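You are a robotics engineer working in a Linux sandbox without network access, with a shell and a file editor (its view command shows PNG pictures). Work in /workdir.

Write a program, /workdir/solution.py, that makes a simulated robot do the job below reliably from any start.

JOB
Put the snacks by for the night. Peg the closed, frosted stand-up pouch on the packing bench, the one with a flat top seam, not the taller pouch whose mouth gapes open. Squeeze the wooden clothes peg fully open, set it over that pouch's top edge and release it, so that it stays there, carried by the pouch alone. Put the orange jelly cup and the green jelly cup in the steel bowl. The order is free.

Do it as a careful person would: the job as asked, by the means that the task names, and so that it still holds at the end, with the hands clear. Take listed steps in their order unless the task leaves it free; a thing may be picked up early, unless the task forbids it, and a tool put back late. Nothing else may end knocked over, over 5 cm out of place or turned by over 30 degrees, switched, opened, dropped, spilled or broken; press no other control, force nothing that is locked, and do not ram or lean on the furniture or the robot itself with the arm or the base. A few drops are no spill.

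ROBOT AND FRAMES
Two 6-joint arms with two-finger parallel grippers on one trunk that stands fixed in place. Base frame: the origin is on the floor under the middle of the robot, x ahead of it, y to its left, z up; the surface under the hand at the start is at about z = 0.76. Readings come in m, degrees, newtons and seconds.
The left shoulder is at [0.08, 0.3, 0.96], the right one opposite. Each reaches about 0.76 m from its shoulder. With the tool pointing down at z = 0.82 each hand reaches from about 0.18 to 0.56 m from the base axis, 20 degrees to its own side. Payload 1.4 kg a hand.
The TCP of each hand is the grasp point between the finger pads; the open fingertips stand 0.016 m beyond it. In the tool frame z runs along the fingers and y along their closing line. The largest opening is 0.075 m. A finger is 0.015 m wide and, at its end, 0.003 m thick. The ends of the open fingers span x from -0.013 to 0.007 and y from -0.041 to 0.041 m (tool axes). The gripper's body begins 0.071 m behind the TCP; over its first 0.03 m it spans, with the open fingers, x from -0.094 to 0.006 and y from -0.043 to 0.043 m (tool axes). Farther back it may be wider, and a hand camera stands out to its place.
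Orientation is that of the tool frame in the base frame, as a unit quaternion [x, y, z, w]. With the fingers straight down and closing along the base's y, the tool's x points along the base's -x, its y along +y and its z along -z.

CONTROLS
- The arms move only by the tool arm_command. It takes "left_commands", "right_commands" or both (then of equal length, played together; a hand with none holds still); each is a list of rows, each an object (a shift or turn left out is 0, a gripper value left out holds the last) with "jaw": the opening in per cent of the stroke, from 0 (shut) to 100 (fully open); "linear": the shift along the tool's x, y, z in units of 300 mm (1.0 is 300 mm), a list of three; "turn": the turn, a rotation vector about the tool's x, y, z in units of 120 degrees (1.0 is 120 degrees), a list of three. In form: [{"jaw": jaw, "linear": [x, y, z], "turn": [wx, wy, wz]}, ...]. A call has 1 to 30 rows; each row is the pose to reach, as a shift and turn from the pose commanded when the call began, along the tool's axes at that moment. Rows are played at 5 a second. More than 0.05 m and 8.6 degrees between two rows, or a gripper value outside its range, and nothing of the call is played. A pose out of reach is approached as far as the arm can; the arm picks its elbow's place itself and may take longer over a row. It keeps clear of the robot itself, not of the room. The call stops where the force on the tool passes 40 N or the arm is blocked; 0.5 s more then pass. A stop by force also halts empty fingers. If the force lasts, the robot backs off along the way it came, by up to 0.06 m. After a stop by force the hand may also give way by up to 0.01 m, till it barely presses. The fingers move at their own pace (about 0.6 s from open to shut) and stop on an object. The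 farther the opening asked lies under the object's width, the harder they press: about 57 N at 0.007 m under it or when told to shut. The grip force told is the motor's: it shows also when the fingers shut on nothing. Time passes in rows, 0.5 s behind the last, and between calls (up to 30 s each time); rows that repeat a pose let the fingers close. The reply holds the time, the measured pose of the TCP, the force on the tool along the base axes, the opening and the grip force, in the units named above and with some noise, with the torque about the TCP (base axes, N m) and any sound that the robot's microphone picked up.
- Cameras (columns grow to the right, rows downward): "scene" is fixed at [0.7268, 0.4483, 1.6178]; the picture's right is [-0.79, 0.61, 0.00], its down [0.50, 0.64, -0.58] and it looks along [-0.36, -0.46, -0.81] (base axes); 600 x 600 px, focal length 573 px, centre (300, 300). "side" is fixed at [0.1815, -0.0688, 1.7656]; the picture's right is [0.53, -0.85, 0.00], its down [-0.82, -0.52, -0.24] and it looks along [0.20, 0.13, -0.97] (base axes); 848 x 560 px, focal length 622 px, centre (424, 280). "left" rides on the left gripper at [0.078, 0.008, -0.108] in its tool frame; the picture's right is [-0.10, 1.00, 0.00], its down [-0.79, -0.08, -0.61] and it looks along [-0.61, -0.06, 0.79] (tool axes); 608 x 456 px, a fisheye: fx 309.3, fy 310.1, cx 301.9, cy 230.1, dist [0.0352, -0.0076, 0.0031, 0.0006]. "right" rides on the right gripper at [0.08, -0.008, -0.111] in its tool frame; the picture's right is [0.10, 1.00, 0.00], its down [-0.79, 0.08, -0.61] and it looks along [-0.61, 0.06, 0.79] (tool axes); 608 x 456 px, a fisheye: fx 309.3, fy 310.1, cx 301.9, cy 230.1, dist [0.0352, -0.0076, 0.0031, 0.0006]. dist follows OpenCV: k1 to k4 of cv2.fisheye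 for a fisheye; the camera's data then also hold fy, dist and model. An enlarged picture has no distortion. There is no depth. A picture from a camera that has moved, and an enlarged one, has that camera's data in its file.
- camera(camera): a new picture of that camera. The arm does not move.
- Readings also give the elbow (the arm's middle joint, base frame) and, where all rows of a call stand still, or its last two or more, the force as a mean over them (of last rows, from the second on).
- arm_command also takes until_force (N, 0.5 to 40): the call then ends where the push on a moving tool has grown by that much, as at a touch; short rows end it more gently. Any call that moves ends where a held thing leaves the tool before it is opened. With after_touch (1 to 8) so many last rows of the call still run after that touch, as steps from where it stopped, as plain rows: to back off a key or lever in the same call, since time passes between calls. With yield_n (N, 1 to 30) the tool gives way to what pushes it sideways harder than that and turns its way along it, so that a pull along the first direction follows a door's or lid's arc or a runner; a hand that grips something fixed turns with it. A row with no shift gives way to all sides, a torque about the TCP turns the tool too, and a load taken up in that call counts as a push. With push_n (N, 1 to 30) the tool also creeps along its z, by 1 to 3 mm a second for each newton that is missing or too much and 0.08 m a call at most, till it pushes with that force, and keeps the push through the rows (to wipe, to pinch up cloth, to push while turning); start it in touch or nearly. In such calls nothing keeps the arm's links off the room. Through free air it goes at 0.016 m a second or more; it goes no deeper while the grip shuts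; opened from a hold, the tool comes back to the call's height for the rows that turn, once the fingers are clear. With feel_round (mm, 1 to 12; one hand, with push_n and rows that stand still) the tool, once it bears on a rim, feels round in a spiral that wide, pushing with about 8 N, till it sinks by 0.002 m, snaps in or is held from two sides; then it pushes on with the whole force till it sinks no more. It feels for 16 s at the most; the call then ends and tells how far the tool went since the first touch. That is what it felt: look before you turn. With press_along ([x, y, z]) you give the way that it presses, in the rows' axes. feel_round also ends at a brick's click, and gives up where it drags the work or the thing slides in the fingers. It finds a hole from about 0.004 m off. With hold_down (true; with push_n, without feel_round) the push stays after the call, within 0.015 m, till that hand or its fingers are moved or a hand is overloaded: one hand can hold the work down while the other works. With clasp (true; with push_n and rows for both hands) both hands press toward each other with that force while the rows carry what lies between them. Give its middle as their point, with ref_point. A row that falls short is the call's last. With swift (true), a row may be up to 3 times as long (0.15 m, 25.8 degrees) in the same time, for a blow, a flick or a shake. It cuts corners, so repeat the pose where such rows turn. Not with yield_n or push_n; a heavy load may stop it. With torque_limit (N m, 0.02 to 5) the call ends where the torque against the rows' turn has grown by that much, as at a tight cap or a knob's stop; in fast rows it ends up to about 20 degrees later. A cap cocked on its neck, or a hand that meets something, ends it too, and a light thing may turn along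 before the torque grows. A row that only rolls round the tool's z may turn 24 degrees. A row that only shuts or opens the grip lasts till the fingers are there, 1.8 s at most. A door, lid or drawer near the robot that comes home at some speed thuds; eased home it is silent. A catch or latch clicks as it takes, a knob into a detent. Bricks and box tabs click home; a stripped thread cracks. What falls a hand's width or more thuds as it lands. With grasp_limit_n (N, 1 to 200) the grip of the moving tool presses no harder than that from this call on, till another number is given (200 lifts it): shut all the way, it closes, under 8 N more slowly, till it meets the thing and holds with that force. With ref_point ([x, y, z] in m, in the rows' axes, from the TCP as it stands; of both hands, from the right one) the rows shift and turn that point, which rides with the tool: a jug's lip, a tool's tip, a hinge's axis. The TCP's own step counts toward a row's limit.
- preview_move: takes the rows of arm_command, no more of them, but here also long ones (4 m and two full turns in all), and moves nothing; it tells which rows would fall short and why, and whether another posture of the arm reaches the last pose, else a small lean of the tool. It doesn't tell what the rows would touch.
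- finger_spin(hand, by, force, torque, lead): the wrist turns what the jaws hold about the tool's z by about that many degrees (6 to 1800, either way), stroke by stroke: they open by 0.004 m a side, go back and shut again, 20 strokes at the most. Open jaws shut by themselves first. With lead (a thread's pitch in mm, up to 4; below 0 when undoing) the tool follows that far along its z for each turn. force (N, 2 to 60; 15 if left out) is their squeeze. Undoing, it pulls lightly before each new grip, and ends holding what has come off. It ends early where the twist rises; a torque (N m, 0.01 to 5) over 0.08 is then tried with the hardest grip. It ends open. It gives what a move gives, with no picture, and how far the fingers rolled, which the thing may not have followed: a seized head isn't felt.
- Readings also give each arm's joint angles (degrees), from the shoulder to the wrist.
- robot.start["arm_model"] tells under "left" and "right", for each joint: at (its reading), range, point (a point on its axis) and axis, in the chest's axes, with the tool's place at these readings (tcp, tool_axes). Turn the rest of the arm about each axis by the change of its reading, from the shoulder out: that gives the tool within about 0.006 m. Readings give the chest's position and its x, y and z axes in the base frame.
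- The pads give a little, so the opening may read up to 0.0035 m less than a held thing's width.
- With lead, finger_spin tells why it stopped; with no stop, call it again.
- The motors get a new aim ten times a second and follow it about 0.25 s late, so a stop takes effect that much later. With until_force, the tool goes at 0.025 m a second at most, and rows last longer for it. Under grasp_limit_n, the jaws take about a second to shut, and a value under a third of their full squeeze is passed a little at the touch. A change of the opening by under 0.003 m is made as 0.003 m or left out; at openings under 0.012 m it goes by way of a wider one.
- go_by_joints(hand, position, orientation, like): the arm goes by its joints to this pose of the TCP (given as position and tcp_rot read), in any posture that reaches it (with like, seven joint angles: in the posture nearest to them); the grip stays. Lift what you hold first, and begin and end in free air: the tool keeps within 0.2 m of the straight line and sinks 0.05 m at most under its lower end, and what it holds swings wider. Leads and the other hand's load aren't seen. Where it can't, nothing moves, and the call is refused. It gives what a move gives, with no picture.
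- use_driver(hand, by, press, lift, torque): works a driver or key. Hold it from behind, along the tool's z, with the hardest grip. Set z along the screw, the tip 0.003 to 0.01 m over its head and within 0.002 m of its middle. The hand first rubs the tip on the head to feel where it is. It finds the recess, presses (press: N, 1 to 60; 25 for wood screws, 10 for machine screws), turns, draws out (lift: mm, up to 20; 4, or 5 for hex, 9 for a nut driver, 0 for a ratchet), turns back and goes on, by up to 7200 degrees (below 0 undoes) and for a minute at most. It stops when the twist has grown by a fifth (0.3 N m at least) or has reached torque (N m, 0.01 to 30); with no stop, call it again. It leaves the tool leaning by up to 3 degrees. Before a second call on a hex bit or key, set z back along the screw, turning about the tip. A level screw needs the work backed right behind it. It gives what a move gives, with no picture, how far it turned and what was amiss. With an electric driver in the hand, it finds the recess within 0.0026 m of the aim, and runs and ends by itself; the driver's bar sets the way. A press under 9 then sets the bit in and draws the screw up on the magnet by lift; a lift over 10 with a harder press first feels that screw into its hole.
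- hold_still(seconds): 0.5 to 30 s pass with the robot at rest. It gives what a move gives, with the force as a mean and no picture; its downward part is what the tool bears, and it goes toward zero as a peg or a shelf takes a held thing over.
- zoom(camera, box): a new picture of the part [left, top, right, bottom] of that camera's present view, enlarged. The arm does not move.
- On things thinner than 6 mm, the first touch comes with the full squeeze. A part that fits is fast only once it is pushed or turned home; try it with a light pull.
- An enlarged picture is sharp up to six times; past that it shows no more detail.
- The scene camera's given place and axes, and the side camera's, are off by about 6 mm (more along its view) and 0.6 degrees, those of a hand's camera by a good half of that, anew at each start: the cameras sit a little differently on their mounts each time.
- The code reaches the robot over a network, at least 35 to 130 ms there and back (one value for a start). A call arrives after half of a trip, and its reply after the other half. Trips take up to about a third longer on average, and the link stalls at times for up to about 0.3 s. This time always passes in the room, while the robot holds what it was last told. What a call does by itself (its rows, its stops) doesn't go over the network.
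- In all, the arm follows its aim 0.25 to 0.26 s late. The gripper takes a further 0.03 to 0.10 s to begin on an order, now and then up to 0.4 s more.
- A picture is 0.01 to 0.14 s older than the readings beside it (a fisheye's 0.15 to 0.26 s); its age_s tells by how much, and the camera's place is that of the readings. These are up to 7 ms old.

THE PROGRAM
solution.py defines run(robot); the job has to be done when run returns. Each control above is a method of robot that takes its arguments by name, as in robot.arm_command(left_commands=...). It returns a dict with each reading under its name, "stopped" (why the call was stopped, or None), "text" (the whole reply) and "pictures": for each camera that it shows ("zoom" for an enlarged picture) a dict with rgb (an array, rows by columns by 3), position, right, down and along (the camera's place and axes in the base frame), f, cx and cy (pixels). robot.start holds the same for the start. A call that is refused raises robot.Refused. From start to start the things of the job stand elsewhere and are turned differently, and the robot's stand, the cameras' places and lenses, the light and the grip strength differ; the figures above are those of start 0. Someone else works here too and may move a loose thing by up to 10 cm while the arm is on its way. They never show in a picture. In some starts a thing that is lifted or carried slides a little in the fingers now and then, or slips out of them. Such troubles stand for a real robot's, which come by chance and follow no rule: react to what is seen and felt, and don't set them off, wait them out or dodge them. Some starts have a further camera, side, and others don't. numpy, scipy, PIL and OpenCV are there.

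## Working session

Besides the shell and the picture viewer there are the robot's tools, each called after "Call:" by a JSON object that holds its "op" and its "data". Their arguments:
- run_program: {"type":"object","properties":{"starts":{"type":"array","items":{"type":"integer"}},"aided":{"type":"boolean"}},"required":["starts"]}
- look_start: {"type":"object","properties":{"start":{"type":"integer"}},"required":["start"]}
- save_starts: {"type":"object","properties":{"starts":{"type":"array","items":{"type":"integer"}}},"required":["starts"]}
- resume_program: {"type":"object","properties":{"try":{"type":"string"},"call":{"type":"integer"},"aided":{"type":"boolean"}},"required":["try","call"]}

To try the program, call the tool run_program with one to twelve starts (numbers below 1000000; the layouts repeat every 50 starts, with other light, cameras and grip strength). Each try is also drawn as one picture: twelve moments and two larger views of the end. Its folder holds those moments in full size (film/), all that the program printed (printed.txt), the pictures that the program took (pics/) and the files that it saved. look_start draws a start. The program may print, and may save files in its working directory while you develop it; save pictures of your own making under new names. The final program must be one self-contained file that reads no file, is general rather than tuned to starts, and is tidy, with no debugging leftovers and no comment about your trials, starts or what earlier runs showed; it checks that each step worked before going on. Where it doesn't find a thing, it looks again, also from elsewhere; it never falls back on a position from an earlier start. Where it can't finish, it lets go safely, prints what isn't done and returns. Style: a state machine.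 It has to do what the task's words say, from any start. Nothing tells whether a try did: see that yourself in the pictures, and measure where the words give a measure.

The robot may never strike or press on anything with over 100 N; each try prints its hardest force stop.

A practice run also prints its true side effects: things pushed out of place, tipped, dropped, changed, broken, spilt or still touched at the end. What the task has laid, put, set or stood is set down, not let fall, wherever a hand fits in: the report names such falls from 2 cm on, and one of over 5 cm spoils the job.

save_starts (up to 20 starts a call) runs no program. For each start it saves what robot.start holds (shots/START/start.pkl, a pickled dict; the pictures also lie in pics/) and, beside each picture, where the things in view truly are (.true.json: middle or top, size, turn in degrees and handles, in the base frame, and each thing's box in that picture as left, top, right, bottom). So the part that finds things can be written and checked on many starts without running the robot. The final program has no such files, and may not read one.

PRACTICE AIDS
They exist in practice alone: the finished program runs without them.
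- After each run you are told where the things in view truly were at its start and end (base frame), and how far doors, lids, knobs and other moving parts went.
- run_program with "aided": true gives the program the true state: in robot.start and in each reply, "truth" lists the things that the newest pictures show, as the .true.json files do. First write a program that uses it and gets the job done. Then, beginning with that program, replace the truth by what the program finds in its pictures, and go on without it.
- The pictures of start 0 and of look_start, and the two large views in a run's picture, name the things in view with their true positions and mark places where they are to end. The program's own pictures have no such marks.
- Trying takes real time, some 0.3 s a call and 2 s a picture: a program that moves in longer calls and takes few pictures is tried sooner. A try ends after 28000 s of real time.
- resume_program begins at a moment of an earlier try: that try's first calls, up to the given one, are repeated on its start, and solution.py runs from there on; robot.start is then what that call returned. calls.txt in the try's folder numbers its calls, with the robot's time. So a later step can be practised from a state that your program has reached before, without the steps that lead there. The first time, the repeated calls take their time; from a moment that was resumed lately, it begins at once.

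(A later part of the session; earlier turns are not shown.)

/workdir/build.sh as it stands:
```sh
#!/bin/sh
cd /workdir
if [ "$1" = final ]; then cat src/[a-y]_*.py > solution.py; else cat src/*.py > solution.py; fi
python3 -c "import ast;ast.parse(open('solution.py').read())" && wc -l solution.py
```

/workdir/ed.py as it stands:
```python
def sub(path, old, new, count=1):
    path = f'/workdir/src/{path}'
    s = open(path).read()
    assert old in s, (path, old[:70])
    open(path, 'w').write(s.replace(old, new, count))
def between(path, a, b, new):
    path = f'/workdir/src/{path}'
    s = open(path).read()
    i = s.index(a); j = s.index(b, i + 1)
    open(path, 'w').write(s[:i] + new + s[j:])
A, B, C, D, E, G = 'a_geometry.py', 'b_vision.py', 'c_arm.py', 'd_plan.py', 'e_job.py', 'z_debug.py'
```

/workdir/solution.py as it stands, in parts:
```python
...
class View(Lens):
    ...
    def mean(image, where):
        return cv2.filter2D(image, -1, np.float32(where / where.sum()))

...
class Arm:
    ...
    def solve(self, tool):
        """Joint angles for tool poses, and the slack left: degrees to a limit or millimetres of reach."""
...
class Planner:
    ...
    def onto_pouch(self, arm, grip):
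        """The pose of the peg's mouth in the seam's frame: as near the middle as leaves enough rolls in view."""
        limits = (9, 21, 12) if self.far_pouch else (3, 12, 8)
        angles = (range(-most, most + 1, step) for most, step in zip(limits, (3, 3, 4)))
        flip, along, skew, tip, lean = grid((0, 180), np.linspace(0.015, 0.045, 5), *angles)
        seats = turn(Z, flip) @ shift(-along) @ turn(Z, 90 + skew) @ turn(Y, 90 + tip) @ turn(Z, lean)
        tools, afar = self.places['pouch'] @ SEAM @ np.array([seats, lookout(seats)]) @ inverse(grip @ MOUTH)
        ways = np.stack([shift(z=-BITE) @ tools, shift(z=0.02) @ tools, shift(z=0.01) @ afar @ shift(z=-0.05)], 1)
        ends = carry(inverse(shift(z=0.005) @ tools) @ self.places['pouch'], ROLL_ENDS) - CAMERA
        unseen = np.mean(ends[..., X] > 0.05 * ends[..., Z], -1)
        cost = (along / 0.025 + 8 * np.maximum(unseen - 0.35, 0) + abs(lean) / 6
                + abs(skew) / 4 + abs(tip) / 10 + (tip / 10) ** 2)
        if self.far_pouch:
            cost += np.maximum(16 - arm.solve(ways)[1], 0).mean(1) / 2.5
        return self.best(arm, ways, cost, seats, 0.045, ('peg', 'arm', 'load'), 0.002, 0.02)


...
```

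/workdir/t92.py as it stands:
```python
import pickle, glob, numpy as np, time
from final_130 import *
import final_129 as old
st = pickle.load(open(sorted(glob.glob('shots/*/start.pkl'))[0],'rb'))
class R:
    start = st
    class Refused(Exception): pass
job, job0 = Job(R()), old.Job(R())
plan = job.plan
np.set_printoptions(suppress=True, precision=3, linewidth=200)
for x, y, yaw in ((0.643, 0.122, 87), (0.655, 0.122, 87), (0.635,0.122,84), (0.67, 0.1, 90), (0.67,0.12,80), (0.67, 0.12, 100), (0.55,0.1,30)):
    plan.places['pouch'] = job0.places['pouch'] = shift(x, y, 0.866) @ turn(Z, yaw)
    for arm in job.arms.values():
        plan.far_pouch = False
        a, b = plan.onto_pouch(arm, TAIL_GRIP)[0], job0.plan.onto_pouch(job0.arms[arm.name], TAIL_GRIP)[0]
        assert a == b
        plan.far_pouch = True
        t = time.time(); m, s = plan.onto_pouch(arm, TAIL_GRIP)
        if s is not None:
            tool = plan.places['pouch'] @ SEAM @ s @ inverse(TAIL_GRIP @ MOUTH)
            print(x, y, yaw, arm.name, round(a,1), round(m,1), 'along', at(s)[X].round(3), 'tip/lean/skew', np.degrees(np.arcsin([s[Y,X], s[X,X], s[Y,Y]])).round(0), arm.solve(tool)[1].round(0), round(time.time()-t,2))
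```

Call:
{"op": "run_program", "data": {"starts": [41,91,141,191]}}

```text
start 41: the program ran to its end; ended at 1041 s after 602 calls; force stops 0; side effects: peg was dropped, not set down; picture: runs/130_start41/film.png
truly, at the start (base frame, m): clothes peg jaw middle [0.373, 0.071, 0.769], turned to -0.0 degrees (shut 0.0, open 12.0); clothes peg middle [0.37, 0.067, 0.763], turned 52.0 degrees; green wafer roll pouch middle [0.643, 0.122, 0.84], turned 87.0 degrees; jelly cup middle [0.429, 0.181, 0.771], turned -20.0 degrees; steel mixing bowl middle [0.677, -0.125, 0.805], turned 97.0 degrees; jelly cup middle [0.379, -0.17, 0.771], turned 93.0 degrees; memo pad middle [0.579, 0.28, 0.764], turned -110.0 degrees; sealer timer dial middle [0.561, -0.415, 0.791], turned to 0.0 degrees (shut 0.0, open 240.0); clear wrapper middle [0.621, 0.311, 0.76], its own corners [[0.588, 0.349, 0.76], [0.58, 0.28, 0.76], [0.655, 0.272, 0.76], [0.662, 0.341, 0.76]], 100% lying open; sealer arm middle [0.713, -0.42, 0.902], turned to -0.0 degrees (shut 0.0, open 20.0); heat sealer middle [0.73, -0.42, 0.809], turned -90.0 degrees; tea carton flap middle [0.727, 0.162, 0.768], turned to 52.0 degrees (shut 0.0, open 88.0); foil tea packet middle [0.795, 0.167, 0.77], turned 94.0 degrees; tea carton middle [0.793, 0.167, 0.772], turned 94.0 degrees
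truly, at the end (base frame, m): clothes peg jaw middle [0.584, 0.072, 0.763], turned to -0.0 degrees (shut 0.0, open 12.0); clothes peg middle [0.588, 0.07, 0.769], turned 158.0 degrees; green wafer roll pouch middle [0.649, 0.121, 0.84]; jelly cup middle [0.675, -0.102, 0.775], turned -127.0 degrees; steel mixing bowl middle [0.677, -0.125, 0.805], turned 98.0 degrees; jelly cup middle [0.688, -0.148, 0.775], turned 110.0 degrees; sealer timer dial middle [0.561, -0.415, 0.791], turned to 0.0 degrees (shut 0.0, open 240.0); memo pad middle [0.579, 0.28, 0.764], turned -110.0 degrees; sealer arm middle [0.713, -0.42, 0.902], turned to -0.0 degrees (shut 0.0, open 20.0); clear wrapper middle [0.621, 0.311, 0.76], its own corners [[0.588, 0.349, 0.76], [0.58, 0.28, 0.76], [0.655, 0.272, 0.76], [0.662, 0.341, 0.76]], 100% lying open
truly, parts that move: clothes peg jaw turns from 0 (shut) to 12 (open) degrees: -0 at the start, -0 to 12 on the way, -0 at the end; sealer timer dial turns from 0 (shut) to 240 (open) degrees: 0 at the start, 0 to 0 on the way, 0 at the end; sealer arm turns from 0 (shut) to 20 (open) degrees: -0 at the start, -0 to -0 on the way, -0 at the end; tea carton flap turns from 0 (shut) to 88 (open) degrees: 52 at the start, 52 to 52 on the way, 52 at the end
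take: the green cup is not where it was
inspect: the top of the pouch is out of reach
lift: the peg is not in the right hand
check_peg: the peg has not stayed on the pouch
take: the peg is not where it was
lift: the peg is not in the left hand
check_peg: the peg has not stayed on the pouch
close_in: the fingers do not get to the peg
close_in: the peg is not where it was
inspect: the peg is not where it was
take: the peg is not where it was
inspect: the peg is not where it was
inspect: the peg is not where it was
inspect: the peg is not where it was
take: the peg is not where it was
take: the peg is not where it was
inspect: the peg is not where it was
Not done: the peg on the closed pouch

start 91: the program ran to its end; ended at 418 s after 231 calls; force stops 0; side effects: none; picture: runs/130_start91/film.png
truly, at the start (base frame, m): clothes peg jaw middle [0.373, 0.071, 0.769], turned to -0.0 degrees (shut 0.0, open 12.0); clothes peg middle [0.37, 0.067, 0.763], turned 52.0 degrees; green wafer roll pouch middle [0.643, 0.122, 0.84], turned 87.0 degrees; jelly cup middle [0.429, 0.181, 0.771], turned -20.0 degrees; steel mixing bowl middle [0.677, -0.125, 0.805], turned 97.0 degrees; jelly cup middle [0.379, -0.17, 0.771], turned 93.0 degrees; sealer timer dial middle [0.561, -0.415, 0.791], turned to 0.0 degrees (shut 0.0, open 240.0); memo pad middle [0.579, 0.28, 0.764], turned -110.0 degrees; clear wrapper middle [0.621, 0.311, 0.76], its own corners [[0.588, 0.349, 0.76], [0.58, 0.28, 0.76], [0.655, 0.272, 0.76], [0.662, 0.341, 0.76]], 100% lying open; sealer arm middle [0.713, -0.42, 0.902], turned to -0.0 degrees (shut 0.0, open 20.0); heat sealer middle [0.73, -0.42, 0.809], turned -90.0 degrees; tea carton flap middle [0.727, 0.162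, 0.768], turned to 52.0 degrees (shut 0.0, open 88.0); foil tea packet middle [0.795, 0.167, 0.77], turned 94.0 degrees; tea carton middle [0.793, 0.167, 0.772], turned 94.0 degrees
truly, at the end (base frame, m): clothes peg jaw middle [0.636, 0.141, 0.95], turned to 6.9 degrees (shut 0.0, open 12.0); clothes peg middle [0.642, 0.142, 0.955], turned 24.0 degrees; green wafer roll pouch middle [0.648, 0.121, 0.84], turned 96.0 degrees; jelly cup middle [0.67, -0.102, 0.775], turned -138.0 degrees; steel mixing bowl middle [0.677, -0.125, 0.805], turned 97.0 degrees; jelly cup middle [0.682, -0.148, 0.775], turned 98.0 degrees; sealer timer dial middle [0.561, -0.415, 0.791], turned to 0.0 degrees (shut 0.0, open 240.0); memo pad middle [0.579, 0.28, 0.764], turned -110.0 degrees; clear wrapper middle [0.621, 0.311, 0.76], its own corners [[0.588, 0.349, 0.76], [0.58, 0.28, 0.76], [0.655, 0.272, 0.76], [0.662, 0.341, 0.76]], 100% lying open; sealer arm middle [0.713, -0.42, 0.902], turned to -0.0 degrees (shut 0.0, open 20.0)
truly, parts that move: clothes peg jaw turns from 0 (shut) to 12 (open) degrees: -0 at the start, -0 to 12 on the way, 6.9 at the end; sealer timer dial turns from 0 (shut) to 240 (open) degrees: 0 at the start, 0 to 0 on the way, 0 at the end; sealer arm turns from 0 (shut) to 20 (open) degrees: -0 at the start, -0 to -0 on the way, -0 at the end; tea carton flap turns from 0 (shut) to 88 (open) degrees: 52 at the start, 52 to 52 on the way, 52 at the end
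inspect: the top of the pouch is out of reach
All done.

start 141: the program ran to its end; ended at 879 s after 458 calls; force stops 0; side effects: none; picture: runs/130_start141/film.png
truly, at the start (base frame, m): clothes peg jaw middle [0.373, 0.071, 0.769], turned to -0.0 degrees (shut 0.0, open 12.0); clothes peg middle [0.37, 0.067, 0.763], turned 52.0 degrees; green wafer roll pouch middle [0.643, 0.122, 0.84], turned 87.0 degrees; jelly cup middle [0.429, 0.181, 0.771], turned -20.0 degrees; steel mixing bowl middle [0.677, -0.125, 0.805], turned 97.0 degrees; jelly cup middle [0.379, -0.17, 0.771], turned 93.0 degrees; sealer timer dial middle [0.561, -0.415, 0.791], turned to 0.0 degrees (shut 0.0, open 240.0); memo pad middle [0.579, 0.28, 0.764], turned -110.0 degrees; clear wrapper middle [0.621, 0.311, 0.76], its own corners [[0.588, 0.349, 0.76], [0.58, 0.28, 0.76], [0.655, 0.272, 0.76], [0.662, 0.341, 0.76]], 100% lying open; sealer arm middle [0.713, -0.42, 0.902], turned to -0.0 degrees (shut 0.0, open 20.0); heat sealer middle [0.73, -0.42, 0.809], turned -90.0 degrees; tea carton flap middle [0.727, 0.162, 0.768], turned to 52.0 degrees (shut 0.0, open 88.0); foil tea packet middle [0.795, 0.167, 0.77], turned 94.0 degrees; tea carton middle [0.793, 0.167, 0.772], turned 94.0 degrees
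truly, at the end (base frame, m): clothes peg jaw middle [0.64, 0.155, 0.949], turned to 6.9 degrees (shut 0.0, open 12.0); clothes peg middle [0.646, 0.155, 0.955], turned 36.0 degrees; green wafer roll pouch middle [0.651, 0.122, 0.84], turned 93.0 degrees; jelly cup middle [0.673, -0.105, 0.775], turned -84.0 degrees; steel mixing bowl middle [0.677, -0.125, 0.805], turned 97.0 degrees; jelly cup middle [0.683, -0.15, 0.775], turned 93.0 degrees; sealer timer dial middle [0.561, -0.415, 0.791], turned to 0.0 degrees (shut 0.0, open 240.0); memo pad middle [0.579, 0.28, 0.764], turned -110.0 degrees; clear wrapper middle [0.621, 0.311, 0.76], its own corners [[0.588, 0.349, 0.76], [0.58, 0.28, 0.76], [0.655, 0.272, 0.76], [0.662, 0.341, 0.76]], 100% lying open; sealer arm middle [0.713, -0.42, 0.902], turned to -0.0 degrees (shut 0.0, open 20.0)
truly, parts that move: clothes peg jaw turns from 0 (shut) to 12 (open) degrees: -0 at the start, -0 to 12 on the way, 6.9 at the end; sealer timer dial turns from 0 (shut) to 240 (open) degrees: 0 at the start, 0 to 0 on the way, 0 at the end; sealer arm turns from 0 (shut) to 20 (open) degrees: -0 at the start, -0 to -0 on the way, -0 at the end; tea carton flap turns from 0 (shut) to 88 (open) degrees: 52 at the start, 52 to 52 on the way, 52 at the end
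take: the orange cup is not where it was
inspect: the top of the pouch is out of reach
lift: the peg is not in the right hand
approach: the left arm stopped: stopped in row 7 (left hand): the held thing left the tool; the commanded pose is now the measured one
approach: the left arm stopped: stopped in row 17 (left hand): the held thing left the tool; the commanded pose is now the measured one
All done.

start 191: the program ran to its end; ended at 1130 s after 529 calls; force stops 0; side effects: green pouch was pushed out of place; picture: runs/130_start191/film.png
truly, at the start (base frame, m): clothes peg jaw middle [0.373, 0.071, 0.769], turned to -0.0 degrees (shut 0.0, open 12.0); clothes peg middle [0.37, 0.067, 0.763], turned 52.0 degrees; green wafer roll pouch middle [0.643, 0.122, 0.84], turned 87.0 degrees; jelly cup middle [0.429, 0.181, 0.771], turned -20.0 degrees; steel mixing bowl middle [0.677, -0.125, 0.805], turned 97.0 degrees; jelly cup middle [0.379, -0.17, 0.771], turned 93.0 degrees; memo pad middle [0.579, 0.28, 0.764], turned -110.0 degrees; sealer timer dial middle [0.561, -0.415, 0.791], turned to 0.0 degrees (shut 0.0, open 240.0); clear wrapper middle [0.621, 0.311, 0.76], its own corners [[0.588, 0.349, 0.76], [0.58, 0.28, 0.76], [0.655, 0.272, 0.76], [0.662, 0.341, 0.76]], 100% lying open; sealer arm middle [0.713, -0.42, 0.902], turned to -0.0 degrees (shut 0.0, open 20.0); heat sealer middle [0.73, -0.42, 0.809], turned -90.0 degrees; tea carton flap middle [0.727, 0.162, 0.768], turned to 52.0 degrees (shut 0.0, open 88.0); foil tea packet middle [0.795, 0.167, 0.77], turned 94.0 degrees; tea carton middle [0.793, 0.167, 0.772], turned 94.0 degrees
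truly, at the end (base frame, m): clothes peg jaw middle [0.622, 0.012, 0.949], turned to 5.8 degrees (shut 0.0, open 12.0); clothes peg middle [0.615, 0.015, 0.953], turned 112.0 degrees; green wafer roll pouch middle [0.631, 0.04, 0.84], turned 64.0 degrees; jelly cup middle [0.675, -0.102, 0.775], turned -127.0 degrees; steel mixing bowl middle [0.677, -0.124, 0.805], turned 97.0 degrees; jelly cup middle [0.681, -0.146, 0.775], turned 96.0 degrees; sealer timer dial middle [0.561, -0.415, 0.791], turned to 0.0 degrees (shut 0.0, open 240.0); memo pad middle [0.579, 0.28, 0.764], turned -110.0 degrees; sealer arm middle [0.713, -0.42, 0.902], turned to -0.0 degrees (shut 0.0, open 20.0); clear wrapper middle [0.621, 0.311, 0.76], its own corners [[0.588, 0.349, 0.76], [0.58, 0.28, 0.76], [0.655, 0.272, 0.76], [0.662, 0.341, 0.76]], 100% lying open
truly, parts that move: clothes peg jaw turns from 0 (shut) to 12 (open) degrees: -0 at the start, -0 to 12 on the way, 5.8 at the end; sealer timer dial turns from 0 (shut) to 240 (open) degrees: 0 at the start, 0 to 0 on the way, 0 at the end; sealer arm turns from 0 (shut) to 20 (open) degrees: -0 at the start, -0 to -0 on the way, -0 at the end; tea carton flap turns from 0 (shut) to 88 (open) degrees: 52 at the start, 52 to 52 on the way, 52 at the end
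inspect: the top of the pouch is out of reach
take: the peg is not where it was
straddle: the peg does not go over the seam
straddle: the pouch is not where it was
All done.
```

View /workdir/runs/130_start191/film.png

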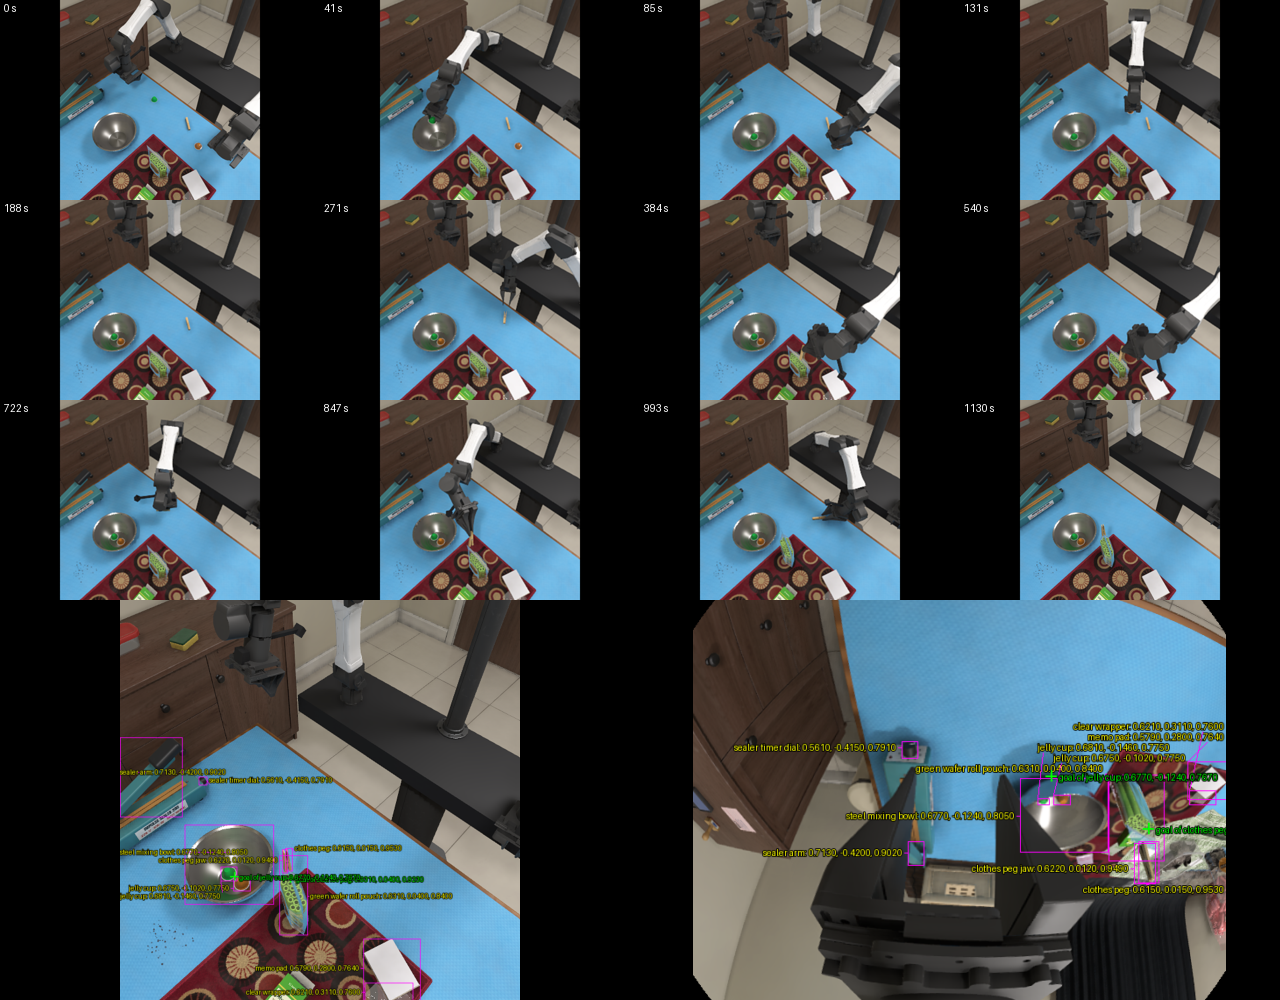

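```bash
cd /workdir; cat > p1.py <<'EOF'
from ed import *
sub(D, "limits = (9, 21, 12) if", "limits = (6, 21, 16) if")
sub(D, "            cost += np.maximum(16 - arm.solve(ways)[1], 0).mean(1) / 2.5\n",
       "            cost += np.maximum(16 - arm.solve(ways)[1], 0).mean(1) / 2.5 + abs(skew) / 3  # skew narrows the mouth\n")
EOF
python3 p1.py; ./build.sh final; python3 lint.py | grep -v "no doc"; cp solution.py final_131.py; sed -i 's/final_130/final_131/' t92.py; python3 t92.py; awk 'length>120' solution.py | wc -l
python3 -c "
import random; r=random.Random(20261228); print([r.randrange(1000,1000000) for _ in range(7)])"
```

```text
1806 solution.py
[]
undefined set()
0.643 0.122 87 left -inf -11.0 along 0.022 tip/lean/skew [-21.   2.   6.] 32.0 0.09
0.643 0.122 87 right -inf -12.2 along -0.045 tip/lean/skew [-21.  11.  -1.] 22.0 0.1
0.655 0.122 87 left -inf -13.5 along 0.022 tip/lean/skew [-21.   2.   6.] 22.0 0.1
0.655 0.122 87 right -inf -14.2 along -0.045 tip/lean/skew [-19.  14.   1.] 20.0 0.08
0.635 0.122 84 left -inf -13.3 along 0.022 tip/lean/skew [-21.   2.   6.] 28.0 0.08
0.635 0.122 84 right -inf -8.9 along -0.045 tip/lean/skew [-18.  12.  -4.] 23.0 0.09
0.67 0.1 90 left -inf -11.7 along 0.022 tip/lean/skew [-21.   2.   6.] 22.0 0.08
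0.67 0.12 80 right -inf -12.2 along -0.045 tip/lean/skew [-21.  11.  -1.] 22.0 0.09
0.67 0.12 100 left -5.8 -6.0 along 0.022 tip/lean/skew [-18.  -0.  -0.] 25.0 0.1
0.55 0.1 30 left -1.2 -1.2 along -0.03 tip/lean/skew [0. 0. 0.] 32.0 0.09
0.55 0.1 30 right -1.2 -1.2 along -0.03 tip/lean/skew [0. 0. 0.] 80.0 0.09
0
[431891, 398234, 543690, 648372, 95905, 680915, 513785]
```

```bash
cd /workdir; cat > p1.py <<'EOF'
from ed import *
sub(D, "limits = (6, 21, 16) if", "limits = (9, 21, 12) if")
sub(D, " + abs(skew) / 3  # skew narrows the mouth\n", "\n")
EOF
python3 p1.py; ./build.sh final; cmp solution.py final_130.py && echo same
```

```text
1806 solution.py
same
```

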